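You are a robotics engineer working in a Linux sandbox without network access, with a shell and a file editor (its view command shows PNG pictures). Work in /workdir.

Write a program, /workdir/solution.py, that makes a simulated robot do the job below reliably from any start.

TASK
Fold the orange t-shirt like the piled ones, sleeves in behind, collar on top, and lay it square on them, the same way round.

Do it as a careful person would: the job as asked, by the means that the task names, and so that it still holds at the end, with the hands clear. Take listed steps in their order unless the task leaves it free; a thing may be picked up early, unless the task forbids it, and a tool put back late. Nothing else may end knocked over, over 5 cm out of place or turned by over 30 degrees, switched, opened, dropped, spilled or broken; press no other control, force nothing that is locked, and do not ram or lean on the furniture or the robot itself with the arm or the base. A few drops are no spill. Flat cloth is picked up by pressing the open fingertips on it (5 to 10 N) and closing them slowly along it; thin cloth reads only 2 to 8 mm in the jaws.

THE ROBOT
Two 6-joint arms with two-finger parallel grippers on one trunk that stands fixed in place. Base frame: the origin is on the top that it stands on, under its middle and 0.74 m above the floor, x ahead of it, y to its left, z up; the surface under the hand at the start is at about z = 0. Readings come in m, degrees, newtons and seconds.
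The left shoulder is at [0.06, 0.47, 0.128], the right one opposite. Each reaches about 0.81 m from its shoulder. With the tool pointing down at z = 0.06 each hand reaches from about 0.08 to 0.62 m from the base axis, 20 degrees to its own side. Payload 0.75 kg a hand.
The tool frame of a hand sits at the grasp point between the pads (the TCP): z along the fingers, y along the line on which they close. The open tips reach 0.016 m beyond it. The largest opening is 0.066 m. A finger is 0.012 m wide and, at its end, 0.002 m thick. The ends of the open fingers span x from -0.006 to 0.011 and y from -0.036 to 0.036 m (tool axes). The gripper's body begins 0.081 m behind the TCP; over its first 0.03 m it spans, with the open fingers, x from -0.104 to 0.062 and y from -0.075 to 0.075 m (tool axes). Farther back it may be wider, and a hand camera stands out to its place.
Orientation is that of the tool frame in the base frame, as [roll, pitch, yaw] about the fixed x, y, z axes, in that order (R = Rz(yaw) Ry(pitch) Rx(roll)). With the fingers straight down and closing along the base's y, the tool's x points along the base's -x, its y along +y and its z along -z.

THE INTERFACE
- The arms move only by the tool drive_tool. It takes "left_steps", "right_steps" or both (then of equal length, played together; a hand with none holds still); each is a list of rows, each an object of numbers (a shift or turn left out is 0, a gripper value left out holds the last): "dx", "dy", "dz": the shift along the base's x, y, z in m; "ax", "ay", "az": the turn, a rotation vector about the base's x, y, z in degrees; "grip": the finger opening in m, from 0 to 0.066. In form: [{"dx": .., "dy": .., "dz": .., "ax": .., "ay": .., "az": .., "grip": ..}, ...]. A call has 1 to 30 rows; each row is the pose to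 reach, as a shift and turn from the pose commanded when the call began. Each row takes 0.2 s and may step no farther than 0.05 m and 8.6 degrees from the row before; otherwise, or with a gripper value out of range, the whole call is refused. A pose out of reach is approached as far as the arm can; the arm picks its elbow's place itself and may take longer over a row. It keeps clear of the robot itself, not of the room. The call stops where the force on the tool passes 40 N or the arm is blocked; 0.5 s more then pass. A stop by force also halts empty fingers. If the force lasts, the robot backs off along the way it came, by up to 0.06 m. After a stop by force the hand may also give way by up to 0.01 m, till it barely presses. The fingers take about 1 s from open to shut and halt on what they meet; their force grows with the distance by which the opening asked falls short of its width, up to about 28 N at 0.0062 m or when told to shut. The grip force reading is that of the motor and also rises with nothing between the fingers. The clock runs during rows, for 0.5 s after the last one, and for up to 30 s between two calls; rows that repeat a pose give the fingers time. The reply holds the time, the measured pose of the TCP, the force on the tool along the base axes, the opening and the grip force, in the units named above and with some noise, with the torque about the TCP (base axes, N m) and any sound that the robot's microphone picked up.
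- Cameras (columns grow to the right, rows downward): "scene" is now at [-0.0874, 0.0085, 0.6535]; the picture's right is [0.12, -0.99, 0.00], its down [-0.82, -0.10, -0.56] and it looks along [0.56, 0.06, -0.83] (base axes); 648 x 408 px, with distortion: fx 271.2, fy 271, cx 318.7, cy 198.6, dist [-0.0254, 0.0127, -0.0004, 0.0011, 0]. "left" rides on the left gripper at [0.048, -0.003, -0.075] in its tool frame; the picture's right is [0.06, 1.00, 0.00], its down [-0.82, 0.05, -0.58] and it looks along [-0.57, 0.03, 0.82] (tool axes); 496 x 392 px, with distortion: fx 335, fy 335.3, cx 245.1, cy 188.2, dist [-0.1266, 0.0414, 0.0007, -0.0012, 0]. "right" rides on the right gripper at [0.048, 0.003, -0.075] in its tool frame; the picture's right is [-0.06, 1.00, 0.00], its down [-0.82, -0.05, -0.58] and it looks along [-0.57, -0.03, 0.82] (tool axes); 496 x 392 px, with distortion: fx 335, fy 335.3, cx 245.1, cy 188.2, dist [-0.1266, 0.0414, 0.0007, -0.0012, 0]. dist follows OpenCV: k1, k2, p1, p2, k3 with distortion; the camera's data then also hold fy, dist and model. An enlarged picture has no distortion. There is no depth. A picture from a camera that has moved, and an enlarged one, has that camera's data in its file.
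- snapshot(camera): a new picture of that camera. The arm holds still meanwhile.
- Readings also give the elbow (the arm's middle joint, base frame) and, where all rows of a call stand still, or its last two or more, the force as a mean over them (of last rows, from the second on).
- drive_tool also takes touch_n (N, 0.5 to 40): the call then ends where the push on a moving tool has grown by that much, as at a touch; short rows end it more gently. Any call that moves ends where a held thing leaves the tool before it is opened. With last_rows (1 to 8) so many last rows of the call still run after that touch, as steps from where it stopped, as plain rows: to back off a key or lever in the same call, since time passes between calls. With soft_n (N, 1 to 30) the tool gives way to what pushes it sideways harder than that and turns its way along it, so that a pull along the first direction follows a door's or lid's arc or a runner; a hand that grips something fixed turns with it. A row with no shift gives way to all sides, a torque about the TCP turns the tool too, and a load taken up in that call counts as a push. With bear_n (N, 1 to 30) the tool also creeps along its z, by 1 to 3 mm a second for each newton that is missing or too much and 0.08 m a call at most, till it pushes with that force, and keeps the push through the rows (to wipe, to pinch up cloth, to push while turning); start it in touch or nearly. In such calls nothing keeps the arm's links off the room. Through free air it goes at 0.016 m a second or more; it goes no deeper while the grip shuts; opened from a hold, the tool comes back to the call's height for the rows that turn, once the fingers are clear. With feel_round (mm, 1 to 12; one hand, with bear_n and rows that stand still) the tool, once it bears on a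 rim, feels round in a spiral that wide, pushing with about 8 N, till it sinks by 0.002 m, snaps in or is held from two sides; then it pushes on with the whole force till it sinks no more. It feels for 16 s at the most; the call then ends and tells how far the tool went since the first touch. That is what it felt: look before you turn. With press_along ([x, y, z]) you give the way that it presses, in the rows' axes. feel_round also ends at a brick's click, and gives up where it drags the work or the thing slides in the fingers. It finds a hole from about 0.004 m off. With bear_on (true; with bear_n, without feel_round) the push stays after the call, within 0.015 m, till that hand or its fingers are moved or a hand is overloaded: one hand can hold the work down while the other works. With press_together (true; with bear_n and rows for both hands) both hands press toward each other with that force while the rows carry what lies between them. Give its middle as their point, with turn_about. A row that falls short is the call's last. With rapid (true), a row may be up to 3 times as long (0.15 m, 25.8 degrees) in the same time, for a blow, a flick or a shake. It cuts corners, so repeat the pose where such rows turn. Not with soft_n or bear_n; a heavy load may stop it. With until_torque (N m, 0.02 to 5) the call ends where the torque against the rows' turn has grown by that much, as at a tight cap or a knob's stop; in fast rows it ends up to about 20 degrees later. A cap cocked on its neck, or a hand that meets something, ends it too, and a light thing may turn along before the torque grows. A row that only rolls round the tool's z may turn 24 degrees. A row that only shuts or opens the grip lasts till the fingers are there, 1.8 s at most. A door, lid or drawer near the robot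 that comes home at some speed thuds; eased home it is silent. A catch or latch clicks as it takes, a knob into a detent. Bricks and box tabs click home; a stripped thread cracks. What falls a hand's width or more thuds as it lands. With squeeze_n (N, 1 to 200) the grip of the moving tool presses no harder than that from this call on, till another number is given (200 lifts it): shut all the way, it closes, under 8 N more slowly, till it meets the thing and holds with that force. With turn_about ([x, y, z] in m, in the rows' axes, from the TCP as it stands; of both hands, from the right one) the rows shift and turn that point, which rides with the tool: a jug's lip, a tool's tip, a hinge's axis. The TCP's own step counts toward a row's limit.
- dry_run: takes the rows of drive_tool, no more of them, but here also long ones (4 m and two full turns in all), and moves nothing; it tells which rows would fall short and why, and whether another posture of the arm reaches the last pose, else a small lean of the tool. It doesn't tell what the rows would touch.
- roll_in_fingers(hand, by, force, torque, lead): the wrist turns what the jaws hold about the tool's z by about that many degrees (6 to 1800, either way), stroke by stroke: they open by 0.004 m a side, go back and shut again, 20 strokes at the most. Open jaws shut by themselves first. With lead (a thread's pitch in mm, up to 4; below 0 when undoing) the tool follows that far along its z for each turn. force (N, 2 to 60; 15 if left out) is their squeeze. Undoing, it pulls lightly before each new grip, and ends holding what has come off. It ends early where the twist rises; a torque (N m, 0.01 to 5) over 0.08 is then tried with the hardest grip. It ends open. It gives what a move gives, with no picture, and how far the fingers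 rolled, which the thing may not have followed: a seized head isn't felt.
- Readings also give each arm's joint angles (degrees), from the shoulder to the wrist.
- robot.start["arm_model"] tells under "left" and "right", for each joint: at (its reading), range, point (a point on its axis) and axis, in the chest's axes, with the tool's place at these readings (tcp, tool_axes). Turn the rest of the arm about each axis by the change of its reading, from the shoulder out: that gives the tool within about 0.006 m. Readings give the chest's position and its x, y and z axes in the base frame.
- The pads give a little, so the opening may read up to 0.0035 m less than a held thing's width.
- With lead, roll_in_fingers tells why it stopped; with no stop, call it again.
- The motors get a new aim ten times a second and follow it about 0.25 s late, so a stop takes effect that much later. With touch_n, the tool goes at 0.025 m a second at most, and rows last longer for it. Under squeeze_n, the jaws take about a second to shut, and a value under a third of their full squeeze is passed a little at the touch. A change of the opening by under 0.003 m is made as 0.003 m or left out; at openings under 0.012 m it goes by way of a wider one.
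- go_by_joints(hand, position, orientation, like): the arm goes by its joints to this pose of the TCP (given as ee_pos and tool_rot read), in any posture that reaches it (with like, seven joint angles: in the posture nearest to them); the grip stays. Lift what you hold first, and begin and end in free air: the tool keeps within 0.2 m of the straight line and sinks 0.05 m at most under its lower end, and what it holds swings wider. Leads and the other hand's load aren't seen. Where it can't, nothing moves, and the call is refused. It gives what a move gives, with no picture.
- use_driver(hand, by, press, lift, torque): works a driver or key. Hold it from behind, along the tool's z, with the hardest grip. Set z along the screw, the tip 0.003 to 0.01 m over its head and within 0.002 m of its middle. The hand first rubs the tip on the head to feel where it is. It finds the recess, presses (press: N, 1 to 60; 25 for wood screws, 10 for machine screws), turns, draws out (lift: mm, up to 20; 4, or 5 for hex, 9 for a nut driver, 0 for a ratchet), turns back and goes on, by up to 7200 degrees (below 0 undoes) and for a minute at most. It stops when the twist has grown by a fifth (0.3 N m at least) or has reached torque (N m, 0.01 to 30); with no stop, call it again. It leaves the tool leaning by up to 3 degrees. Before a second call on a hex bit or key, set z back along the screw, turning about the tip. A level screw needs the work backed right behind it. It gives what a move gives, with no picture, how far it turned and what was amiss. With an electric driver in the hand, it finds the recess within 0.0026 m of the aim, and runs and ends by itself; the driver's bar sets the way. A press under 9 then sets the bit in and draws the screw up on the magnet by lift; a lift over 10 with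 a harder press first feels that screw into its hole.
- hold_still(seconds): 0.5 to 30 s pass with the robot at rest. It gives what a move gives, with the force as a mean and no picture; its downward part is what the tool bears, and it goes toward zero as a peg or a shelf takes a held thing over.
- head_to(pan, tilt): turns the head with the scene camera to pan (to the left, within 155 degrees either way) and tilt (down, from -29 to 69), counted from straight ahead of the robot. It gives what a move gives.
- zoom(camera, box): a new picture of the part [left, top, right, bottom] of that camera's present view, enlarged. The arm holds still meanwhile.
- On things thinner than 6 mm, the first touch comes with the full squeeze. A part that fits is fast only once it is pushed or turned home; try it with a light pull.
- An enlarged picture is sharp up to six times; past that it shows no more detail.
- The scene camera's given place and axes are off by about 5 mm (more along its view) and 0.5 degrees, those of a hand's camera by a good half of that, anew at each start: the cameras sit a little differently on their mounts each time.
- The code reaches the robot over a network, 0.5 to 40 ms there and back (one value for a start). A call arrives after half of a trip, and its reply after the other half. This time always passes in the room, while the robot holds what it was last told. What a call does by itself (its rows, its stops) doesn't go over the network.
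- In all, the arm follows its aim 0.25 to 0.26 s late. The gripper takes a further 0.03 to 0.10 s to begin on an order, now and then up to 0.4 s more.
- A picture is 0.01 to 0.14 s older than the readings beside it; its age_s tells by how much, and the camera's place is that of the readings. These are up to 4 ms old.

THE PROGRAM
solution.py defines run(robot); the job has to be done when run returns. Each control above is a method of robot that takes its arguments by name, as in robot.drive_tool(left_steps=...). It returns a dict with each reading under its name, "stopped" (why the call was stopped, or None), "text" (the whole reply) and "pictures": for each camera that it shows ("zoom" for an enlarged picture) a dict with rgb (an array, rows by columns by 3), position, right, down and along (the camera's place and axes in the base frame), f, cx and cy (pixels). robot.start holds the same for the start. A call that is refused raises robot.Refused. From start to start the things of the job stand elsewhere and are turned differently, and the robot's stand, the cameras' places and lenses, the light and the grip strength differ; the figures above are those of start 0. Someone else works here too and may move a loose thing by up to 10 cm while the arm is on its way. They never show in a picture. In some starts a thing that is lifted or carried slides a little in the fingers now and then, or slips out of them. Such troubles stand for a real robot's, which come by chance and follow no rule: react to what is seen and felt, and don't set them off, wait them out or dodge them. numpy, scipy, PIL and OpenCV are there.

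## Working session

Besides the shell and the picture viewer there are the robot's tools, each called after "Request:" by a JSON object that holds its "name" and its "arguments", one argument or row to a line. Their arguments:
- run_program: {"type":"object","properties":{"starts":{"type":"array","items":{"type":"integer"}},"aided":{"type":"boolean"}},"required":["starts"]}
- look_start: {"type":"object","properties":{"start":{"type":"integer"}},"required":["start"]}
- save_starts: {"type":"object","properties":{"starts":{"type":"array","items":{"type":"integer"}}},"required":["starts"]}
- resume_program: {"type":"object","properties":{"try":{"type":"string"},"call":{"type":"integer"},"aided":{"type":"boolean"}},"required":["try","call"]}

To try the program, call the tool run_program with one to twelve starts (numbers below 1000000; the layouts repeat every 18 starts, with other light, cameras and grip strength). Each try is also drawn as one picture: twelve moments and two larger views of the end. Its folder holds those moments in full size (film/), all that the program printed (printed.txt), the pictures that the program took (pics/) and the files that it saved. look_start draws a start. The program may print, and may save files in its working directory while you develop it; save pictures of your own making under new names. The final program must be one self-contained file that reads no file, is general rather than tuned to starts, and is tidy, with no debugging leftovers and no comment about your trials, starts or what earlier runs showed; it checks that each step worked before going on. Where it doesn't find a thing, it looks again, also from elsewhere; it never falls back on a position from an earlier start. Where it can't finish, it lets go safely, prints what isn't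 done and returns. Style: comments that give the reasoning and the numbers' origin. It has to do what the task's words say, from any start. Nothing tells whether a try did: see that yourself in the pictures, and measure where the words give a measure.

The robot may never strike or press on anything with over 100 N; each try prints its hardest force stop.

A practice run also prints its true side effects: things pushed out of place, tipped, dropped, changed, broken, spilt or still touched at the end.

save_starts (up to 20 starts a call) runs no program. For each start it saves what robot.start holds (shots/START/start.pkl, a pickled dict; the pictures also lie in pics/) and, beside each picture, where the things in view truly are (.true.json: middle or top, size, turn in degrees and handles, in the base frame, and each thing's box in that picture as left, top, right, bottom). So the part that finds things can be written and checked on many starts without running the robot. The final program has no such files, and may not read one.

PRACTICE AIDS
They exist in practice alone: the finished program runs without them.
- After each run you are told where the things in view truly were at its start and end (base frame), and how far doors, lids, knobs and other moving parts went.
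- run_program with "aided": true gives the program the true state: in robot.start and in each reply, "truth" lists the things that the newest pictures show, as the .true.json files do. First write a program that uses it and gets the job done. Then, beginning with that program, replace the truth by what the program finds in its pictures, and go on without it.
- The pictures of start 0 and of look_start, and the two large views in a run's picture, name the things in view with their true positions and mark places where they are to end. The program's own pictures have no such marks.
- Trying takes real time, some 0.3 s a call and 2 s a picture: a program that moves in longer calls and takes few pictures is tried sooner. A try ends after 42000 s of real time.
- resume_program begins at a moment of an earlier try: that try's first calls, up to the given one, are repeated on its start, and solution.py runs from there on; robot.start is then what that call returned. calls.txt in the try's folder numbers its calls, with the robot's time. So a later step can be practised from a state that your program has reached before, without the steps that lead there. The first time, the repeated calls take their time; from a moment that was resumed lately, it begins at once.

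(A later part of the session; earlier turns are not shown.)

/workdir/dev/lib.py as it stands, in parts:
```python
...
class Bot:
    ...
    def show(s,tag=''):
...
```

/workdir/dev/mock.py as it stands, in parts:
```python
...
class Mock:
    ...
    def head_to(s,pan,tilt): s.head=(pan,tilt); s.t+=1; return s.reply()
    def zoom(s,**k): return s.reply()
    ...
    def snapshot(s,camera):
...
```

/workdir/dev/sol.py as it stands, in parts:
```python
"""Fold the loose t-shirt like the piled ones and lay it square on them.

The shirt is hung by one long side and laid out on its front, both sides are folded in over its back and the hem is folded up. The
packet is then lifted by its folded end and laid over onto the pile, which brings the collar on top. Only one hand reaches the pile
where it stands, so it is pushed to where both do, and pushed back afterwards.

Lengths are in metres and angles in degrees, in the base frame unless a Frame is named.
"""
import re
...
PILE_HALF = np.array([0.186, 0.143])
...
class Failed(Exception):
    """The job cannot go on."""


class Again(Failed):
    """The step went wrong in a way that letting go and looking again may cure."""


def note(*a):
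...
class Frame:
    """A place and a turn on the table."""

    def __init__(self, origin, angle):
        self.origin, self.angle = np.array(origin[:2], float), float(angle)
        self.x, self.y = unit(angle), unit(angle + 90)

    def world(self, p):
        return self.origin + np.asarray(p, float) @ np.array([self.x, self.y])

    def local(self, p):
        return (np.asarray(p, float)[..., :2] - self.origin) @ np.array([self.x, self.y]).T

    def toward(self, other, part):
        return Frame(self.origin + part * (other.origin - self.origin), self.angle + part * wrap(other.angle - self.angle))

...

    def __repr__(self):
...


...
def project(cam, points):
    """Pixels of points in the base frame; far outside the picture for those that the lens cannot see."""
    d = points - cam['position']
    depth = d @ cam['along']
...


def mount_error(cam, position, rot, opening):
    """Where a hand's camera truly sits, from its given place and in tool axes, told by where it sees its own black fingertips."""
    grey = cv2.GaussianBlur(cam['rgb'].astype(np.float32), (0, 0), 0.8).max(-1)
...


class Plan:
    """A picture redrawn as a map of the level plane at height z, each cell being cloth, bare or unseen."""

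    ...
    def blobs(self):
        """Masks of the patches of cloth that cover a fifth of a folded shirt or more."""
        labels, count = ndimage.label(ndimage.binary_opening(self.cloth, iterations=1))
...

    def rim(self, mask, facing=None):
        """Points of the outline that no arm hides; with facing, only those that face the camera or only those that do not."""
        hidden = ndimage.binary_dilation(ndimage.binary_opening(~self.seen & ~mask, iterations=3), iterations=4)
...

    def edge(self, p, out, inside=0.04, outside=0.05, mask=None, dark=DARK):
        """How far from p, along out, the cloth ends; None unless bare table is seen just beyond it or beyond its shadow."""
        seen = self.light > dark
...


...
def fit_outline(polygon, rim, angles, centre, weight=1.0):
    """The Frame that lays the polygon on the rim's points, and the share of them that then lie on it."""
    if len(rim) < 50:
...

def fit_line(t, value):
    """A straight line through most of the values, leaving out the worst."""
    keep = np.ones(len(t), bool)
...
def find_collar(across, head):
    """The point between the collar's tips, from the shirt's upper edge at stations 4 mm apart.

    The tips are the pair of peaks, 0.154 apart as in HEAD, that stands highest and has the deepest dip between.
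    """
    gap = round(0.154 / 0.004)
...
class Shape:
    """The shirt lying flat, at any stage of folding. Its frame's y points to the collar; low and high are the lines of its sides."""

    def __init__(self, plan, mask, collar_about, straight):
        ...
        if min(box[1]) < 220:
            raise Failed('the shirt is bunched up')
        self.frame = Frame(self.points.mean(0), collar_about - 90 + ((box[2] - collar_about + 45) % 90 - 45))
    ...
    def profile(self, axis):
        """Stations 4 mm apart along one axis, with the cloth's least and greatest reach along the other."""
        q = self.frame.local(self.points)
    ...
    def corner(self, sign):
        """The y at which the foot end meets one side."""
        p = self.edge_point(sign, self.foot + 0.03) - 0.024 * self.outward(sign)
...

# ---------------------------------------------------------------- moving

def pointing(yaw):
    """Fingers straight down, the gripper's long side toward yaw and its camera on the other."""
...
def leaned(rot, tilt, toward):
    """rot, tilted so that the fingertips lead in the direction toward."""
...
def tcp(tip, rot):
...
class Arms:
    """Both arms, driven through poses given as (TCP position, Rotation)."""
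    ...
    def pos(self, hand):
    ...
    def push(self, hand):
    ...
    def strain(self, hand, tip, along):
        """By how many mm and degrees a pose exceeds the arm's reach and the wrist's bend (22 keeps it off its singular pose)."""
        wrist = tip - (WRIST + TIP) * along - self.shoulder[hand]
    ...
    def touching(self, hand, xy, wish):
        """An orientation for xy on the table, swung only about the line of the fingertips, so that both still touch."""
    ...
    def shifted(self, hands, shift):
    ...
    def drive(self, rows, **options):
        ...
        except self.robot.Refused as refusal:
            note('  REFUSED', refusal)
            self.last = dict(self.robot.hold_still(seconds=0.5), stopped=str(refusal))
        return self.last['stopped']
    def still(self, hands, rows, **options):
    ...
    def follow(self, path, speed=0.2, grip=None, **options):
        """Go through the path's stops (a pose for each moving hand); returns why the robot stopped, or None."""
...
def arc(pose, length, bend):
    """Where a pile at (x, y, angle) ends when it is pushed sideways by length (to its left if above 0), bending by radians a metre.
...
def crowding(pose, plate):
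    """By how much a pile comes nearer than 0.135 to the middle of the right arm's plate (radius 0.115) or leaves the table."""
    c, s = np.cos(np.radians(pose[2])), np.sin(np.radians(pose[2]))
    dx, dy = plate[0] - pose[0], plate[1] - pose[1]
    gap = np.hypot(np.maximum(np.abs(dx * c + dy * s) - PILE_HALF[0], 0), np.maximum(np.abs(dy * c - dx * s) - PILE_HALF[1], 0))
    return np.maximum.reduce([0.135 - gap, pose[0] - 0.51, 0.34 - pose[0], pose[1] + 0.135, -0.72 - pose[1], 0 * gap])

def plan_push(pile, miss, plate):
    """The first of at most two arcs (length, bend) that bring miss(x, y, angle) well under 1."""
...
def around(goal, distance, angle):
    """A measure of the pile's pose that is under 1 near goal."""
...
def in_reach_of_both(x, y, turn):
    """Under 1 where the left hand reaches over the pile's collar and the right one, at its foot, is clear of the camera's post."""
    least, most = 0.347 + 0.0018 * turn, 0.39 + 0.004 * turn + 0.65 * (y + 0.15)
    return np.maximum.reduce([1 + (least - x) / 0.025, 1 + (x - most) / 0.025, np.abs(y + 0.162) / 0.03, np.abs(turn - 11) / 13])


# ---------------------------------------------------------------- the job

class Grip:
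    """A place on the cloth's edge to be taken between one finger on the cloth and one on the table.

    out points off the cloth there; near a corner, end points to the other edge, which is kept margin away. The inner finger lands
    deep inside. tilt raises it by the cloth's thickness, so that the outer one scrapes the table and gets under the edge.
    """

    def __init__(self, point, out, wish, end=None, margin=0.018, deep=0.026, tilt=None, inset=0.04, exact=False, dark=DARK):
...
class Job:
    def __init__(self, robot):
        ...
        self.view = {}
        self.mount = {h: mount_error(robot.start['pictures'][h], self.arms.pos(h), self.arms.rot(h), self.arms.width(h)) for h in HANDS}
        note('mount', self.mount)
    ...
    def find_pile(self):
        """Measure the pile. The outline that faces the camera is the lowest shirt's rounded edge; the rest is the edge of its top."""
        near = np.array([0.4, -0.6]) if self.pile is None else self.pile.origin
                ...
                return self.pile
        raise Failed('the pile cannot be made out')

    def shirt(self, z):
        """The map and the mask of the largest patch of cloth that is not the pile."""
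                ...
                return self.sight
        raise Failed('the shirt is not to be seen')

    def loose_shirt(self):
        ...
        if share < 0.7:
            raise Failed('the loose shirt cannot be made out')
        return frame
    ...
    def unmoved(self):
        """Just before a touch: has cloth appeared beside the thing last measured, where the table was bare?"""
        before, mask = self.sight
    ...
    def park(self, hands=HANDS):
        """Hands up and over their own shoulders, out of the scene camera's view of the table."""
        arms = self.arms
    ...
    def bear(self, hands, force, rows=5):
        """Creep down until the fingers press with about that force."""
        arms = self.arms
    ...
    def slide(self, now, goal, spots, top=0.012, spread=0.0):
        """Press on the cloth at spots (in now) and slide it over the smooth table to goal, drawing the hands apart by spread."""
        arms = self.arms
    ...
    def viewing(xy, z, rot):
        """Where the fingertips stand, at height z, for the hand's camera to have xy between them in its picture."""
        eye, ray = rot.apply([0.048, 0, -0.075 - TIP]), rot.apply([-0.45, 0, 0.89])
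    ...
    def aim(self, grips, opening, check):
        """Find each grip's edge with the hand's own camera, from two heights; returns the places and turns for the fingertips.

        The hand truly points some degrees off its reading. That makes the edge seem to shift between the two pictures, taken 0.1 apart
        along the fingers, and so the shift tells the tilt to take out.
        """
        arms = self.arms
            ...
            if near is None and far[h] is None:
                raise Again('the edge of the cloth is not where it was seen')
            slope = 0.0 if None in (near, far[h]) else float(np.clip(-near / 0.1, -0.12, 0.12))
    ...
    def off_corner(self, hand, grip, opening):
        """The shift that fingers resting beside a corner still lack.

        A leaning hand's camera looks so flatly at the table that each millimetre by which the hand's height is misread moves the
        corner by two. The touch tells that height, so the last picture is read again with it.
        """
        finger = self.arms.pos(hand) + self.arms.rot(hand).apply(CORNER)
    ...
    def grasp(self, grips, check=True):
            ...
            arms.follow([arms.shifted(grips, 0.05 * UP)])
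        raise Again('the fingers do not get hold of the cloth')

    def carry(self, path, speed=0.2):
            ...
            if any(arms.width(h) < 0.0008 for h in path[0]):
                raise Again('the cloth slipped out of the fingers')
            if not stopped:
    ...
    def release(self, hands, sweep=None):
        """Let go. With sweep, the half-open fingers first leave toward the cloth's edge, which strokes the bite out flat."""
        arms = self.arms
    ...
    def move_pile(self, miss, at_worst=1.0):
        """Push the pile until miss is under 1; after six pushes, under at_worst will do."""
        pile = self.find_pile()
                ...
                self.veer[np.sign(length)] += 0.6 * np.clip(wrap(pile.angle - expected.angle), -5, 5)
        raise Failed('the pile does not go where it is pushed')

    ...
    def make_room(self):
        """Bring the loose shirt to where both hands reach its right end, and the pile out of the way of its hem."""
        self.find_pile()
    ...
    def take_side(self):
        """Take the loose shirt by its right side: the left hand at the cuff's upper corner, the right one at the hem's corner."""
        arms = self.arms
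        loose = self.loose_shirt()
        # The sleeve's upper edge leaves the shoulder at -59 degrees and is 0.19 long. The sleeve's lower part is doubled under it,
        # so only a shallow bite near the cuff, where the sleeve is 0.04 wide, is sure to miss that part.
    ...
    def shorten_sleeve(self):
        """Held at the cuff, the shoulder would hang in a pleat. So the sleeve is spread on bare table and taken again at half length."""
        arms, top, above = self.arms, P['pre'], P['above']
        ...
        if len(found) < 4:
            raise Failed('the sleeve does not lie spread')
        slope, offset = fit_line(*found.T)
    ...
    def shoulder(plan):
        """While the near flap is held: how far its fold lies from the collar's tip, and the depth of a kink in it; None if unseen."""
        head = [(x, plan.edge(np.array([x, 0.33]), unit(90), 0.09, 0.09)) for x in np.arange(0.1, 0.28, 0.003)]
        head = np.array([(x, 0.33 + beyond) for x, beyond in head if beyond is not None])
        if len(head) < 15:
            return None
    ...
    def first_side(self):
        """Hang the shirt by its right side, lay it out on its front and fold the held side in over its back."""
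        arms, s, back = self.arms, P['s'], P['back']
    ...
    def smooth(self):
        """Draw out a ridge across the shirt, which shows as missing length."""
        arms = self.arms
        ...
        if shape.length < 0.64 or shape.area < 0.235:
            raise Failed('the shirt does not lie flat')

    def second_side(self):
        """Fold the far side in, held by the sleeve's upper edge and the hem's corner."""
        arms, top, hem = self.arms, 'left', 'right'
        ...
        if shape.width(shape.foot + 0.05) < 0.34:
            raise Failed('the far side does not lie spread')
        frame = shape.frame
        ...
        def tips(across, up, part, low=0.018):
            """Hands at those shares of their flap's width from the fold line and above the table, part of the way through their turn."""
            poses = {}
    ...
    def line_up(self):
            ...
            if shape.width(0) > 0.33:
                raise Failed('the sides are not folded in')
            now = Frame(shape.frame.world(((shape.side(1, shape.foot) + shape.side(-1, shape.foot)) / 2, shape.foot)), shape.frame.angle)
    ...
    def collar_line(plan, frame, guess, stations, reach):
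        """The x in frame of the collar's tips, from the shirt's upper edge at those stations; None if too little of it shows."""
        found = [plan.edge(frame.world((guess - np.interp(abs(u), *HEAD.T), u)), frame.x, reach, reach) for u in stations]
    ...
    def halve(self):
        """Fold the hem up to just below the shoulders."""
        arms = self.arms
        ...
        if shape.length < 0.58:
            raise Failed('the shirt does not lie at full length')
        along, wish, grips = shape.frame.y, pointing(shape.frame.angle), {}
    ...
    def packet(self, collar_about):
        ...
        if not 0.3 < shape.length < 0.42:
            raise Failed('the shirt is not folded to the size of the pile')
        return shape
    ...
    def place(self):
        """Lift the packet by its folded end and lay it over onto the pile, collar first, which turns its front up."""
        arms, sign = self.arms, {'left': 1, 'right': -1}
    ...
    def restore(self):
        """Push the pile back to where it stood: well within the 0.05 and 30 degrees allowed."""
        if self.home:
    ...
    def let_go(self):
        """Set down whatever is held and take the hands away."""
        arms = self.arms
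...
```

View /workdir/runs/020_start111/film.png

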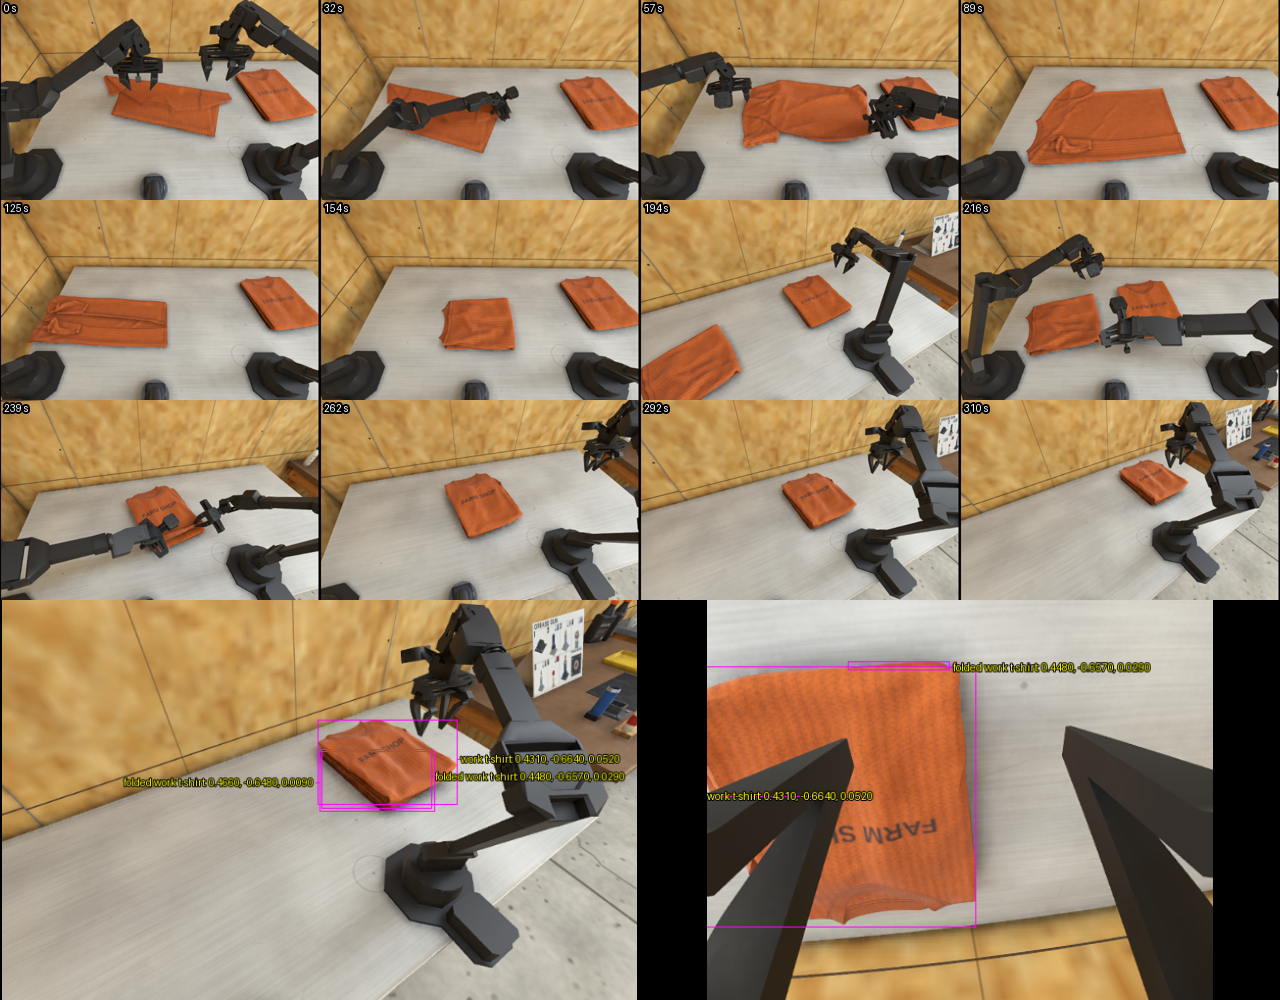

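```bash
cd /workdir; for r in runs/020_*; do echo $r $(grep -o "top_z': [0-9.]*" $r/log.txt | cut -d' ' -f2) ; done; for r in runs/020_*; do echo $r $(grep -c "shove [lr]" $r/log.txt) $(grep -E "^pile" $r/log.txt | tail -3 | sed 's/ top.*//; s/pile Frame//'); done; grep -h -E "Fz" runs/020_*/log.txt | awk '{for(i=1;i<=NF;i++) if($i=="Fz" && ($(i+1)>18||$(i+1)<-18)) print}' | head
```

```text
runs/020_start100 0.031 0.031 0.031 0.041 0.04 0.04 0.038 0.036 0.036
runs/020_start101 0.032 0.032 0.047 0.039 0.039 0.057 0.056 0.056 0.052
runs/020_start102 0.04 0.04 0.04 0.039 0.039 0.039 0.053 0.052 0.052
runs/020_start103 0.037 0.036 0.036 0.052 0.047 0.047 0.043 0.041 0.041 0.04
runs/020_start104 0.03 0.03 0.03 0.031 0.031 0.031 0.037 0.038 0.038
runs/020_start105 0.041 0.041 0.041 0.039 0.039 0.042 0.04 0.04
runs/020_start106 0.036 0.037 0.037 0.049 0.036 0.036 0.044 0.044 0.044
runs/020_start107 0.035 0.032 0.032 0.045 0.044 0.044 0.042 0.041 0.041 0.043 0.05
runs/020_start108 0.035 0.035 0.035 0.045 0.036 0.036 0.044 0.041 0.041
runs/020_start109 0.033 0.033 0.036 0.034 0.034 0.042 0.041 0.041
runs/020_start110 0.033 0.033 0.043 0.043 0.043 0.041 0.038 0.038
runs/020_start111 0.038 0.038 0.053 0.051 0.051 0.04 0.039 0.039
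runs/020_start100 5 ([ 0.431 -0.243], 4.4) 0.92 ([ 0.44 -0.398], -0.1) 0.88 ([ 0.44 -0.583], -2.7) 0.75
runs/020_start101 5 ([ 0.444 -0.232], 6.9) 0.9 ([ 0.466 -0.446], -1.0) 0.8 ([ 0.454 -0.673], -7.5) 0.67
runs/020_start102 5 ([ 0.399 -0.164], 6.2) 0.92 ([ 0.389 -0.385], -9.7) 0.89 ([ 0.351 -0.636], -4.9) 0.83
runs/020_start103 8 ([ 0.429 -0.486], -17.8) 0.88 ([ 0.381 -0.733], -4.6) 0.8 ([ 0.364 -0.663], 10.7) 0.87
runs/020_start104 4 ([ 0.392 -0.169], 5.3) 0.96 ([ 0.398 -0.439], -1.9) 0.87 ([ 0.361 -0.697], -15.6) 0.79
runs/020_start105 4 ([ 0.398 -0.15 ], 8.3) 0.94 ([ 0.44 -0.387], 8.4) 0.92 ([ 0.435 -0.624], -15.6) 0.89
runs/020_start106 4 ([ 0.373 -0.153], 7.7) 0.94 ([ 0.415 -0.404], 5.5) 0.93 ([ 0.393 -0.642], -19.1) 0.86
runs/020_start107 4 ([ 0.364 -0.171], 7.4) 0.89 ([ 0.395 -0.404], 2.3) 0.88 ([ 0.381 -0.635], -11.0) 0.81
runs/020_start108 6 ([ 0.412 -0.578], -12.9) 0.82 ([ 0.394 -0.72 ], -6.6) 0.84 ([ 0.397 -0.587], 1.7) 0.89
runs/020_start109 5 ([ 0.396 -0.358], -5.7) 0.96 ([ 0.419 -0.664], 13.7) 0.83 ([ 0.415 -0.654], 13.6) 0.89
runs/020_start110 5 ([ 0.435 -0.25 ], 2.6) 0.97 ([ 0.441 -0.416], 0.6) 0.95 ([ 0.453 -0.609], 3.2) 0.81
runs/020_start111 4 ([ 0.413 -0.158], 10.8) 0.94 ([ 0.445 -0.394], 4.2) 0.89 ([ 0.459 -0.661], 2.2) 0.82
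 51 touch_down.bear        t=59.9 (1739s) L [251 243  18] Fz 21.6 w 40.3/2 
 53 touch_down.bear        t=62.1 (1830s) L [250 243  17] Fz 19.8 w 40.3/2 
229 move_pile.shove        t=289.5 (7549s) L [418 -99  33] Fz 19.0 w 65.4/0 
 55 touch_down.bear        t=63.3 (1843s) L [251 245  16] Fz 18.6 w 40.6/2 
 59 touch_down.bear        t=69.0 (2084s) L [254 236  16] Fz 18.2 w 39.8/0 
223 grasp.touch_down       t=273.0 (6333s) L [409  60  32] Fz -1.0 w 56.0/0 | R [253  35  35] Fz 18.1 w 56.2/2 
 54 touch_down.bear        t=61.8 (1844s) L [255 247  16] Fz 19.6 w 40.3/0 
```

```bash
cd /workdir; cat > dev/home.py <<'EOF'
import sys,glob,re,ast,numpy as np
for no in sys.argv[1:]:
  for r in sorted(glob.glob(f'/workdir/runs/{no}_*'),key=lambda r:int(re.findall(r'start(\d+)',r)[0])):
    L=[l for l in open(r+'/log.txt') if l.startswith('pile')]
    g=lambda l:(np.array([float(x) for x in re.findall(r'-?\d+\.\d*',l)[:3]]),ast.literal_eval(l[l.rindex(') [')+2:]))
    (f0,t0),(f1,t1)=g(L[0]),g(L[-1])
    print(re.findall(r'start(.*)',r)[0],'fit err start',np.round((f0[:2]-t0[0][0])*1000),'end',np.round((f1[:2]-t1[0][0])*1000) if t1 else '','seen',np.round((f1-f0)[:2]*1000),'true',[(np.round(np.subtract(b[0],a[0])*1000).tolist(),round(np.linalg.norm(np.subtract(b[0],a[0]))*1000),b[1]-a[1]) for a,b in zip(t0,t1)])
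EOF
python dev/home.py 020 019
```

```text
100 fit err start [0. 8.] end [-2. -3.] seen [ 8. -6.] true [([10.0, 5.0], 11, 3.0), ([10.0, 23.0], 25, 5.0)]
101 fit err start [ 5. -3.] end [-1.  1.] seen [-4. -5.] true [([2.0, -9.0], 9, 4.0), ([4.0, 0.0], 4, 7.0)]
102 fit err start [ -3. -15.] end [ -4. -14.] seen [-14. -13.] true [([-13.0, -14.0], 19, -4.0), ([-14.0, -7.0], 16, -1.0)]
103 fit err start [  0. -10.] end [-15. -14.] seen [ -5. -17.] true [([10.0, -13.0], 16, 1.0), ([10.0, -11.0], 15, 1.0)]
104 fit err start [-2. -9.] end [ -2. -20.] seen [  0. -14.] true [([0.0, -3.0], 3, 6.0), ([5.0, -1.0], 5, 7.0)]
105 fit err start [23. -1.] end [27. -5.] seen [21.  2.] true [([17.0, 6.0], 18, 1.0), ([19.0, 12.0], 22, 4.0)]
106 fit err start [20. -4.] end [18. -2.] seen [11. -5.] true [([13.0, -7.0], 15, -3.0), ([13.0, 3.0], 13, -1.0)]
107 fit err start [23. -6.] end [12. -6.] seen [14. -9.] true [([25.0, -9.0], 27, 7.0), ([31.0, -9.0], 32, 10.0)]
108 fit err start [5. 4.] end [8. 1.] seen [12.  0.] true [([9.0, 3.0], 9, 10.0), ([14.0, 13.0], 19, 11.0)]
109 fit err start [14. -8.] end [ 14. -14.] seen [ 20. -13.] true [([20.0, -7.0], 21, -2.0), ([20.0, 1.0], 20, -2.0)]
110 fit err start [ -5. -11.] end [ -6. -14.] seen [ 19. -17.] true [([20.0, -14.0], 24, -1.0), ([16.0, 0.0], 16, 3.0)]
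111 fit err start [8. 6.] end [11. -4.] seen [ -1. -13.] true [([-4.0, -3.0], 5, -7.0), ([-2.0, 2.0], 3, -5.0)]
0 fit err start [10. -9.] end [  4. -13.] seen [  3. -25.] true [([9.0, -21.0], 23, 8.0), ([17.0, -8.0], 19, 10.0)]
2 fit err start [ 4. -3.] end [ 5. 15.] seen [13. 14.] true [([12.0, -4.0], 13, -4.0), ([13.0, 12.0], 18, -1.0)]
3 fit err start [16. -3.] end [15. -8.] seen [ 7. -5.] true [([8.0, 0.0], 8, -10.0), ([10.0, 3.0], 10, -7.0)]
5 fit err start [ 9. -4.] end [ 6. -3.] seen [16. -6.] true [([19.0, -7.0], 20, -10.0), ([18.0, -7.0], 19, -3.0)]
6 fit err start [ 6. -5.] end [ 4. -3.] seen [13.  2.] true [([15.0, 0.0], 15, 0.0), ([12.0, 10.0], 16, 2.0)]
7 fit err start [  8. -10.] end [  8. -29.] seen [ 16. -15.] true [([16.0, 4.0], 16, -2.0), ([15.0, 5.0], 16, -4.0)]
9 fit err start [12. -8.] end [12. -3.] seen [18.  3.] true [([18.0, -2.0], 18, -6.0), ([18.0, 4.0], 18, -5.0)]
11 fit err start [6. 2.] end [10. 11.] seen [8. 6.] true [([4.0, -3.0], 5, 5.0), ([6.0, 15.0], 16, 7.0)]
12 fit err start [-1.  8.] end [ 2. 32.] seen [ 6. 20.] true [([3.0, -4.0], 5, -10.0), ([2.0, 12.0], 12, -6.0)]
13 fit err start [ 4. -9.] end [  2. -11.] seen [  2. -19.] true [([4.0, -17.0], 17, 1.0), ([5.0, -14.0], 15, 0.0)]
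15 fit err start [ 5. -2.] end [-1. -1.] seen [ 9. -4.] true [([15.0, -5.0], 16, -6.0), ([16.0, 8.0], 18, -3.0)]
16 fit err start [ 11. -12.] end [ 14. -16.] seen [  9. -12.] true [([6.0, -8.0], 10, 0.0), ([8.0, -1.0], 8, 3.0)]
```

```bash
cd /workdir; cat > dev/part1.py <<'EOF'
"""Fold the loose t-shirt like the piled ones and lay it square on them.

The shirt is hung by one long side and laid out on its front, both sides are folded in over its back and the hem is folded up. The
packet is then lifted by its folded end and laid over onto the pile, which brings the collar on top. Only one hand reaches the pile
where it stands, so it is pushed to where both do, and pushed back afterwards.

Lengths are in metres and angles in degrees, in the base frame unless a Frame is named. "Near" and "far" are as seen from the robot.
"""
import re

import cv2
import numpy as np
from scipy import ndimage, optimize
from scipy.spatial.transform import Rotation, Slerp

HANDS = ('left', 'right')
UP = np.array([0.0, 0.0, 1.0])
PRESS_DOWN = [0, 0, -1]

# The arm, from its description and its model: TCP to fingertips, TCP to wrist, the length of a link, and the farthest that the wrist
# may be from the shoulder with the elbow still a little bent.
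TIP, WRIST, LINK, REACH = 0.016, 0.2, 0.303, 0.575
# The corner of a fingertip on the camera's side, in tool axes.
CORNER = np.array([0.0075, 0.0, TIP])
# Cloth is pinched up with 5 to 10 N on the fingertips. The thinnest reads about 2 mm in the jaws, so far less means that they are empty.
PINCH_FORCE, EMPTY = 7, 0.0008

# The share of a picture's bright tones under which the black robot stays, and the one that table and cloth keep even in deep shade.
DARK, SHADE = 0.42, 0.2

# The shape of this kind of shirt. LOOSE: its outline as it is left lying, in three panels with its back up; the origin is its right
# shoulder. PILED: the outline of a folded one about its middle, x toward the collar. HEAD: how far its upper edge lies below the
# collar's tips, by distance from the centre line.
LOOSE = np.array([(0.122, -0.158), (0.151, -0.142), (0.125, 0.334), (0.111, 0.421), (0.103, 0.580), (0.080, 0.584),
                  (-0.033, 0.490), (-0.019, 0.445), (-0.146, 0.432), (-0.140, -0.073), (0.055, -0.096), (0.095, -0.151)])
PILED = np.array([(0.163, 0.084), (0.146, 0.102), (0.142, 0.13), (0.132, 0.137), (-0.182, 0.134), (-0.182, -0.138), (0.135, -0.141),
                  (0.145, -0.133), (0.149, -0.08), (0.165, -0.063), (0.152, -0.03), (0.148, 0.01), (0.151, 0.05)])
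HEAD = np.array([(0.04, 0.022), (0.077, 0.0), (0.093, 0.017), (0.14, 0.036)])
SHIRT_WIDTH, SHIRT_LENGTH, COLLAR_HALF = 0.497, 0.69, 0.077
# The pile: half its width, the x of its folded end and of its collar's tips, and its height without and with the new shirt.
PILE_SIDE, PILE_FOOT, PILE_TIPS, PILE_TOP, PILE_FULL = 0.143, -0.182, 0.165, 0.039, 0.06
# The widths to fold to: the pile's at the shoulders, and a little less at the hem, so that it stays hidden under them.
TOP_WIDTH, HEM_WIDTH = 0.282, 0.272
# How far from the shoulder the near sleeve is held, and how far from the folded end the packet is.
SLEEVE_GRIP, FOOT_GRIP = 0.095, 0.036


class Failed(Exception):
    """The job cannot go on."""


class Again(Failed):
    """The step went wrong in a way that letting go and looking again may cure."""


def unit(angle):
    return np.array([np.cos(np.radians(angle)), np.sin(np.radians(angle))])


def azimuth(v):
    return float(np.degrees(np.arctan2(v[1], v[0])))


def wrap(angle):
    return (angle + 180.0) % 360.0 - 180.0


def at(xy, z):
    return np.array([xy[0], xy[1], z])


def known(values):
    return [v for v in values if v is not None]


class Frame:
    """A place and a turn on the table."""

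    def __init__(self, origin, angle):
        self.origin, self.angle = np.array(origin[:2], float), float(angle)
        self.x, self.y = unit(angle), unit(angle + 90)

    def world(self, p):
        return self.origin + np.asarray(p, float) @ np.array([self.x, self.y])

    def local(self, p):
        return (np.asarray(p, float)[..., :2] - self.origin) @ np.array([self.x, self.y]).T

    def toward(self, other, part):
        return Frame(self.origin + part * (other.origin - self.origin), self.angle + part * wrap(other.angle - self.angle))

    def near(self, other, distance, angle):
        return np.linalg.norm(other.origin - self.origin) < distance and abs(wrap(other.angle - self.angle)) < angle


# ---------------------------------------------------------------- seeing

def project(cam, points):
    """Pixels of points in the base frame; far outside the picture for those that the lens cannot see."""
    d = points - cam['position']
    depth = d @ cam['along']
    depth = np.where(depth > 0.01, depth, np.nan)
    x, y = d @ cam['right'] / depth, d @ cam['down'] / depth
    r2 = x * x + y * y
    if 'dist' in cam:
        k1, k2, p1, p2, k3 = cam['dist']
        s = np.where(r2 < 3.0, 1 + k1 * r2 + k2 * r2 ** 2 + k3 * r2 ** 3, np.nan)
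        x, y = x * s + 2 * p1 * x * y + p2 * (r2 + 2 * x * x), y * s + p1 * (r2 + 2 * y * y) + 2 * p2 * x * y
    uv = np.stack([cam['f'] * x + cam['cx'], cam.get('fy', cam['f']) * y + cam['cy']], -1)
    return np.nan_to_num(uv, nan=-100.0).astype(np.float32)


def mount_error(cam, position, rot, opening):
    """Where a hand's camera truly sits, from its given place and in tool axes, told by where it sees its own black fingertips."""
    grey = cv2.GaussianBlur(cam['rgb'].astype(np.float32), (0, 0), 0.8).max(-1)
    dark = grey < DARK * np.percentile(grey, 90)
    corners = position + rot.apply([CORNER + (0, side * (opening / 2 + 0.001), 0) for side in (-1, 1)])
    seen = []
    for (u, v), inward in zip(project(cam, corners).astype(int) - 35, (1, -1)):
        rows, columns = np.nonzero(dark[v:v + 70, u:u + 70])
        if not len(rows):
            return np.zeros(3)
        k = np.argmax(inward * columns - rows)
        seen.append((u + columns[k], v + rows[k]))
    mm = optimize.least_squares(lambda d: (project(cam, corners - d / 1000) - seen).ravel(), np.ones(3), diff_step=0.05).x
    # The mounts differ by a few millimetres; much more means that something else dark was taken for a finger.
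    return rot.inv().apply(mm / 1000) if np.linalg.norm(mm) < 10 else np.zeros(3)


class Plan:
    """A picture redrawn as a map of the level plane at height z, each cell being cloth, bare or unseen."""

    def __init__(self, cam, z, low=(-0.05, -1.0), high=(0.8, 0.9), step=0.002):
        self.z, self.low, self.step, self.eye = z, np.array(low, float), step, np.array(cam['position'][:2])
        x, y = np.meshgrid(np.arange(low[0], high[0], step), np.arange(low[1], high[1], step), indexing='ij')
        self.xy = np.stack([x, y], -1)
        uv = project(cam, np.stack([x, y, np.full_like(x, z)], -1))
        smooth = cv2.GaussianBlur(cam['rgb'].astype(np.float32), (0, 0), 0.8)
        rgb = cv2.remap(smooth, uv[..., 0], uv[..., 1], cv2.INTER_LINEAR)
        # The robot is black, so dark cells count as unseen. The weights of the logarithms sum to zero, which cancels the light's
        # strength, and they put the grey table and the yellow wall on the same side, away from orange.
        self.light = rgb.max(-1) / np.percentile(smooth.max(-1), 90)
        self.orange = np.log(rgb + 8) @ [1.0, -1.5, 0.5] > 0.12
        self.seen = self.light > DARK
        self.cloth = self.seen & self.orange

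    def index(self, p):
        i = np.rint((np.asarray(p) - self.low) / self.step).astype(int)
        return tuple(np.clip(i[..., k], 0, self.seen.shape[k] - 1) for k in (0, 1))

    def blobs(self):
        """Masks of the patches of cloth that cover a fifth of a folded shirt or more."""
        labels, count = ndimage.label(ndimage.binary_opening(self.cloth, iterations=1))
        areas = np.bincount(labels.ravel()) * self.step ** 2
        return [ndimage.binary_fill_holes(labels == k) for k in range(1, count + 1) if areas[k] > 0.02]

    def rim(self, mask, facing=None):
        """Points of the outline that no arm hides; with facing, only those that face the camera or only those that do not."""
        hidden = ndimage.binary_dilation(ndimage.binary_opening(~self.seen & ~mask, iterations=3), iterations=4)
        rim = mask & ~ndimage.binary_erosion(mask) & ~hidden
        if facing is not None:
            inward = np.stack(np.gradient(ndimage.gaussian_filter(mask.astype(float), 4)), -1)
            rim &= ((inward * (self.xy - self.eye)).sum(-1) > 0) == facing
        return self.xy[rim]

    def edge(self, p, out, inside=0.04, outside=0.05, mask=None, dark=DARK):
        """How far from p, along out, the cloth ends; None unless bare table is seen just beyond it or beyond its shadow."""
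        seen = self.light > dark
        mask = seen & self.orange if mask is None else mask
        t = np.arange(outside, -inside, -0.001)
        found = []
        for side in (-0.004, 0.0, 0.004):
            i = self.index(p + side * np.array([-out[1], out[0]]) + t[:, None] * out)
            on, bare = mask[i], seen[i] & ~mask[i]
            starts = [k for k in range(4, len(t) - 5) if on[k:k + 5].all() and not on[k - 1]]
            if starts and bare[max(0, starts[0] - 18):starts[0]].sum() >= 3:
                found.append(t[starts[0]])
        return float(np.median(found)) if len(found) >= 2 else None

    def trace(self, stations, point, out, inside, outside):
        """Rows of a station and the edge's distance from point(station), for those stations at which the edge shows."""
        found = [(s, self.edge(np.asarray(point(s)), out, inside, outside)) for s in stations]
        return np.array([f for f in found if f[1] is not None]).reshape(-1, 2)


def outline_distance(polygon, points):
    a, b = polygon, np.roll(polygon, -1, 0)
    d = points[:, None] - a
    t = np.clip((d * (b - a)).sum(-1) / ((b - a) ** 2).sum(-1), 0, 1)
    return np.linalg.norm(d - t[..., None] * (b - a), axis=-1).min(1)


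def fit_outline(polygon, rim, angles, centre, weight=1.0):
    """The Frame that lays the polygon on the rim's points, and the share of them that then lie on it."""
    if len(rim) < 50:
        return None, 0.0
    some = slice(None, None, max(1, len(rim) // 300))
    rim, weight = rim[some], np.broadcast_to(weight, len(rim))[some]
    # The angle is fitted in hundreds of degrees, to be of a size with the metres.
    distance = lambda q: outline_distance(polygon, Frame(q, q[2] * 100).local(rim))
    middle = (polygon.max(0) + polygon.min(0)) / 2
    fits = [optimize.least_squares(lambda q: weight * distance(q), [*(centre - Frame((0, 0), angle).world(middle)), angle / 100],
                                   loss='soft_l1', f_scale=0.004, max_nfev=40) for angle in angles]
    # A fit that has turned far from all the angles tried has matched the wrong sides.
    best = min(fits, key=lambda fit: (np.abs(np.array(angles) - 100 * fit.x[2]).min() > 20, fit.cost)).x
    return Frame(best, wrap(best[2] * 100)), float(np.average(distance(best) < 0.012, weights=weight))


def fit_line(t, value):
    """A straight line through most of the values, leaving out the worst."""
    keep = np.ones(len(t), bool)
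    for _ in range(4):
        line = np.polyfit(t[keep], value[keep], 1)
        error = np.abs(np.polyval(line, t) - value)
        keep = error <= max(0.004, np.percentile(error, 70))
    return line


def find_collar(across, head):
    """The point between the collar's tips, from the shirt's upper edge at stations 4 mm apart.

    The tips are the pair of peaks, a collar's width apart, that stands highest and has the deepest dip between.
    """
    gap = round(2 * COLLAR_HALF / 0.004)
    peak = ndimage.maximum_filter1d(head, 5)
    score = [peak[k] + peak[k + gap] - np.median(head[k + 8:k + gap - 8]) for k in range(len(across) - gap)]
    k = int(np.argmax(ndimage.uniform_filter1d(np.array(score), 5, mode='nearest')))
    return np.array([across[k] + across[k + gap], peak[k] + peak[k + gap]]) / 2


def collar_line(plan, frame, guess, stations, reach):
    """The x in frame of the collar's tips, from the shirt's upper edge at those stations; None if too little of it shows."""
    found = plan.trace(stations, lambda u: frame.world((guess - np.interp(abs(u), *HEAD.T), u)), frame.x, reach, reach)
    return guess + np.median(found[:, 1]) if len(found) >= 3 else None


def width_line(plan, frame, low, high, stations):
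    """The width of the cloth as a straight line over y in frame, from its edges near x = low and high; None if too few show."""
    sides = []
    for x, sign in ((low, -1), (high, 1)):
        found = plan.trace(stations, lambda y: frame.world((x, y)), sign * frame.x, 0.06, 0.09)
        if len(found) < len(stations) / 2:
            return None
        sides.append(fit_line(found[:, 0], x + sign * found[:, 1]))
    return sides[1] - sides[0]


def near_shoulder(plan):
    """While the near flap is held: how far its fold lies from the collar's tip, and the depth of a kink in it; None if unseen.

    The hands lay the shirt out with its near tip at about (0.2, 0.37), so the upper edge is sought around there.
    """
    head = plan.trace(np.arange(0.1, 0.28, 0.003), lambda x: (x, 0.33), unit(90), 0.09, 0.09) + (0, 0.33)
    if len(head) < 15:
        return None
    tip = head[np.argmax(ndimage.uniform_filter1d(head[:, 1], 3))]
    fold = plan.trace(np.arange(0.05, 0.201, 0.01), lambda below: tip - (0.07, below), unit(180), 0.06, 0.09) + (0, 0.07)
    if len(fold) < 10:
        return None
    return float(np.median(fold[:6, 1])), float(np.max(np.interp(fold[:, 0], *fold[[0, -1]].T) - fold[:, 1]))


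class Shape:
    """The shirt lying flat, at any stage of folding. Its frame's y points to the collar; low and high are the lines of its sides."""

    def __init__(self, plan, mask, collar_about, straight):
        self.plan, self.mask, self.straight = plan, mask, straight
        self.points = plan.xy[mask]
        box = cv2.minAreaRect((self.points * 1000).astype(np.float32))
        # Even fully folded it is 280 mm wide.
        if min(box[1]) < 220:
            raise Failed('the shirt is bunched up')
        self.frame = Frame(self.points.mean(0), collar_about - 90 + ((box[2] - collar_about + 45) % 90 - 45))
        for _ in range(2):
            self.measure()
            self.frame = Frame(self.frame.origin, self.frame.angle - np.degrees(np.arctan((self.low[0] + self.high[0]) / 2)))
        self.measure()

    def profile(self, axis):
        """Stations 4 mm apart along one axis, with the cloth's least and greatest reach along the other."""
        q = self.frame.local(self.points)
        cell = np.rint(q[:, axis] / 0.004).astype(int)
        cells = np.unique(cell)
        return cells * 0.004, ndimage.minimum(q[:, 1 - axis], cell, cells), ndimage.maximum(q[:, 1 - axis], cell, cells)

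    def measure(self):
        y, low, high = self.profile(1)
        body = (y > y[0] + 0.04) & (y < y[-1] - 0.08)
        # While the far sleeve is still spread, that side is straight only up to the armpit.
        part = body & (y < y[0] + self.straight)
        self.low, self.high = fit_line(y[body], low[body]), fit_line(y[part], high[part])
        x, foot, head = self.profile(0)
        self.foot = float(np.median(foot))
        self.area = len(self.points) * self.plan.step ** 2
        self.collar = find_collar(x, head)
        self.length = self.collar[1] - self.foot

    def side(self, sign, y):
        return float(np.polyval(self.high if sign > 0 else self.low, y))

    def width(self, y):
        return self.side(1, y) - self.side(-1, y)

    def outward(self, sign):
        slope = (self.high if sign > 0 else self.low)[0]
        return sign * unit(self.frame.angle - np.degrees(np.arctan(slope)))

    def edge_point(self, sign, y):
        p = self.frame.world((self.side(sign, y), y))
        out = self.outward(sign)
        return p + (self.plan.edge(p, out, mask=self.mask) or 0.0) * out

    def corner(self, sign):
        """The y at which the foot end meets one side."""
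        p = self.edge_point(sign, self.foot + 0.03) - 0.024 * self.outward(sign)
        return self.frame.local(p - (self.plan.edge(p, -self.frame.y, 0.04, 0.1, self.mask) or 0.03) * self.frame.y)[1]

    def on_foot(self, sign, margin):
        """The point of the foot end that lies margin inside one side."""
        y = self.corner(sign)
        return self.frame.world((self.side(sign, y + 0.04) - sign * margin, y))


EOF
python - <<'EOF'
s=open('/workdir/dev/sol.py').read()
a=s.index("# ---------------------------------------------------------------- moving"); b=s.index("# ---------------------------------------------------------------- the job")
m=s[a:b]
def rep(x,y):
    global m
    assert m.count(x)==1,x
    m=m.replace(x,y)
rep("            note('  REFUSED', refusal)\n","")
rep("    gap = np.hypot(np.maximum(np.abs(dx * c + dy * s) - PILE_HALF[0], 0), np.maximum(np.abs(dy * c - dx * s) - PILE_HALF[1], 0))\n",
    "    gap = np.hypot(np.maximum(np.abs(dx * c + dy * s) + PILE_FOOT - 0.004, 0), np.maximum(np.abs(dy * c - dx * s) - PILE_SIDE, 0))\n")
rep('''    """By how much a pile comes nearer than 0.135 to the middle of the right arm's plate (radius 0.115) or leaves the table."""''',
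    '''    """By how much a pile comes nearer than 0.135 to the middle of the right arm's plate (radius 0.115) or strays from its lane.

    The lane keeps it off the table's far edge, the camera's post and the packet, and within the right hand's reach.
    """''')
rep('''    """Under 1 where the left hand reaches over the pile's collar and the right one, at its foot, is clear of the camera's post."""''',
    '''    """Under 1 where the left hand reaches over the pile's collar and the right one, at its foot, is clear of the camera's post.

    The bounds on x are straight-line fits to those two conditions, for the arm's reach and the gripper's size.
    """''')
rep('''        """By how many mm and degrees a pose exceeds the arm's reach and the wrist's bend (22 keeps it off its singular pose)."""''',
    '''        """By how many mm and degrees a pose exceeds the arm's reach and the wrist's bend (116 is near its stop, 0 is singular)."""''')
open('/workdir/dev/part2.py','w').write(m)
EOF
cat > dev/part3.py <<'EOF'
# ---------------------------------------------------------------- the job

class Grip:
    """A place on the cloth's edge to be taken between one finger on the cloth and one on the table.

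    out points off the cloth there; near a corner, end points to the other edge, which is sought from inset inside the first and
    kept margin away; with exact, that is checked again once the fingers rest. The inner finger lands deep inside. tilt raises it by
    the cloth's thickness, so that the outer one scrapes the table and gets under the edge.
    """

    def __init__(self, point, out, wish, end=None, margin=0.018, deep=0.026, tilt=2.5, inset=0.04, exact=False, dark=DARK):
        self.point, self.out, self.wish, self.end = np.array(point), out, wish, end
        self.margin, self.deep, self.tilt, self.inset, self.exact, self.dark = margin, deep, tilt, inset, exact, dark


class Job:
    def __init__(self, robot):
        self.robot, self.arms = robot, Arms(robot)
        self.pile = self.top_shirt = self.home = None
        self.pile_top = PILE_TOP
        # The map and mask of the thing last measured, and each camera's last picture.
        self.sight, self.view = None, {}
        self.mount = {h: mount_error(robot.start['pictures'][h], self.arms.pos(h), self.arms.rot(h), self.arms.width(h)) for h in HANDS}
        # By how much the pile ends turned beyond the pushing hand's reading, for pushes to its left and right; learnt as it goes.
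        self.veer = {1: 2.0, -1: 0.0}

    # ------------------------------------------------------------ looking

    def scene(self):
        self.view['scene'] = self.robot.snapshot(camera='scene')['pictures']['scene']
        return self.view['scene']

    def close_up(self, hand, point, z=0.006):
        cam = self.robot.snapshot(camera=hand)['pictures'][hand]
        self.view[hand] = dict(cam, position=cam['position'] + self.arms.rot(hand).apply(self.mount[hand]))
        return Plan(self.view[hand], z, point - 0.14, point + 0.14, 0.001)

    def find_pile(self):
        """Measure the pile. The outline that faces the camera is the lowest shirt's rounded edge; the rest is the edge of its top."""
        # At first it is told from the loose shirt by being the patch of cloth far to the right.
        near = np.array([0.4, -0.6]) if self.pile is None else self.pile.origin
        angles = np.arange(-30, 31, 15) if self.pile is None else self.pile.angle + np.array([-15, 0, 15])
        for pan in (0.6 * azimuth(near), azimuth(near), 0.3 * azimuth(near)):
            self.robot.head_to(pan=pan, tilt=46)
            cam = self.scene()
            plans = Plan(cam, 0.012), Plan(cam, self.pile_top)
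            masks = [min(plan.blobs(), key=lambda b: np.linalg.norm(plan.xy[b].mean(0) - near), default=None) for plan in plans]
            if masks[0] is None or masks[1] is None:
                continue
            low, top = plans[0].rim(masks[0], True), plans[1].rim(masks[1], False)
            centre = plans[1].xy[masks[1]].mean(0)
            fit, share = fit_outline(PILED, np.r_[low, top], angles, centre, np.r_[np.ones(len(low)), np.full(len(top), 0.25)])
            if share > 0.45:
                self.pile, self.sight = fit, (plans[0], masks[0])
                self.top_shirt = fit_outline(PILED, top, [fit.angle], centre)[0] or fit
                return self.pile
        raise Failed('the pile cannot be made out')

    def sightings(self, z):
        """From one head position after another, the map and the mask of the largest patch of cloth that is not the pile."""
        for pan in (0, 20, -15):
            self.robot.head_to(pan=pan, tilt=50)
            plan = Plan(self.scene(), z)
            blobs = [b for b in plan.blobs() if np.linalg.norm(plan.xy[b].mean(0) - self.pile.origin) > 0.2]
            if blobs:
                self.sight = plan, max(blobs, key=np.sum)
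                yield self.sight

    def loose_shirt(self):
        for plan, mask in self.sightings(0.006):
            frame, share = fit_outline(LOOSE, plan.rim(mask), range(-60, 61, 30), plan.xy[mask].mean(0))
            if share > 0.7:
                return frame
        raise Failed('the loose shirt cannot be made out')

    def shape(self, collar_about, z=0.006, straight=1.0):
        for plan, mask in self.sightings(z):
            return Shape(plan, mask, collar_about, straight)
        raise Failed('the shirt is not to be seen')

    def half_folded(self):
        """The shirt with its far side still spread. That side is straight for 0.33 from the hem."""
        return self.shape(90, straight=0.33)

    def packet(self, collar_about):
        shape = self.shape(collar_about, 0.012)
        if not 0.3 < shape.length < 0.42:
            raise Failed('the shirt is not folded to the size of the pile')
        return shape

    def on_pile(self, pile):
        """The y of the laid shirt's left and right side and the place of its collar, in the pile's frame; None for what is hidden."""
        cam = self.view['scene']
        corners = project(cam, np.array([at(pile.world((x, y)), PILE_FULL) for x in (-0.23, 0.23) for y in (-0.22, 0.22)]))
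        box = np.clip([corners.min(0), corners.max(0)], 0, cam['rgb'].shape[1::-1])
        cam = self.robot.zoom(camera='scene', box=[int(v) for v in box.ravel()])['pictures']['zoom']
        plan = Plan(cam, PILE_FULL, pile.origin - 0.3, pile.origin + 0.3, 0.001)
        sides = []
        for sign in (1, -1):
            found = plan.trace(np.arange(0.02, 0.101, 0.01), lambda x: pile.world((x, sign * PILE_SIDE)), sign * pile.y, 0.06, 0.09)
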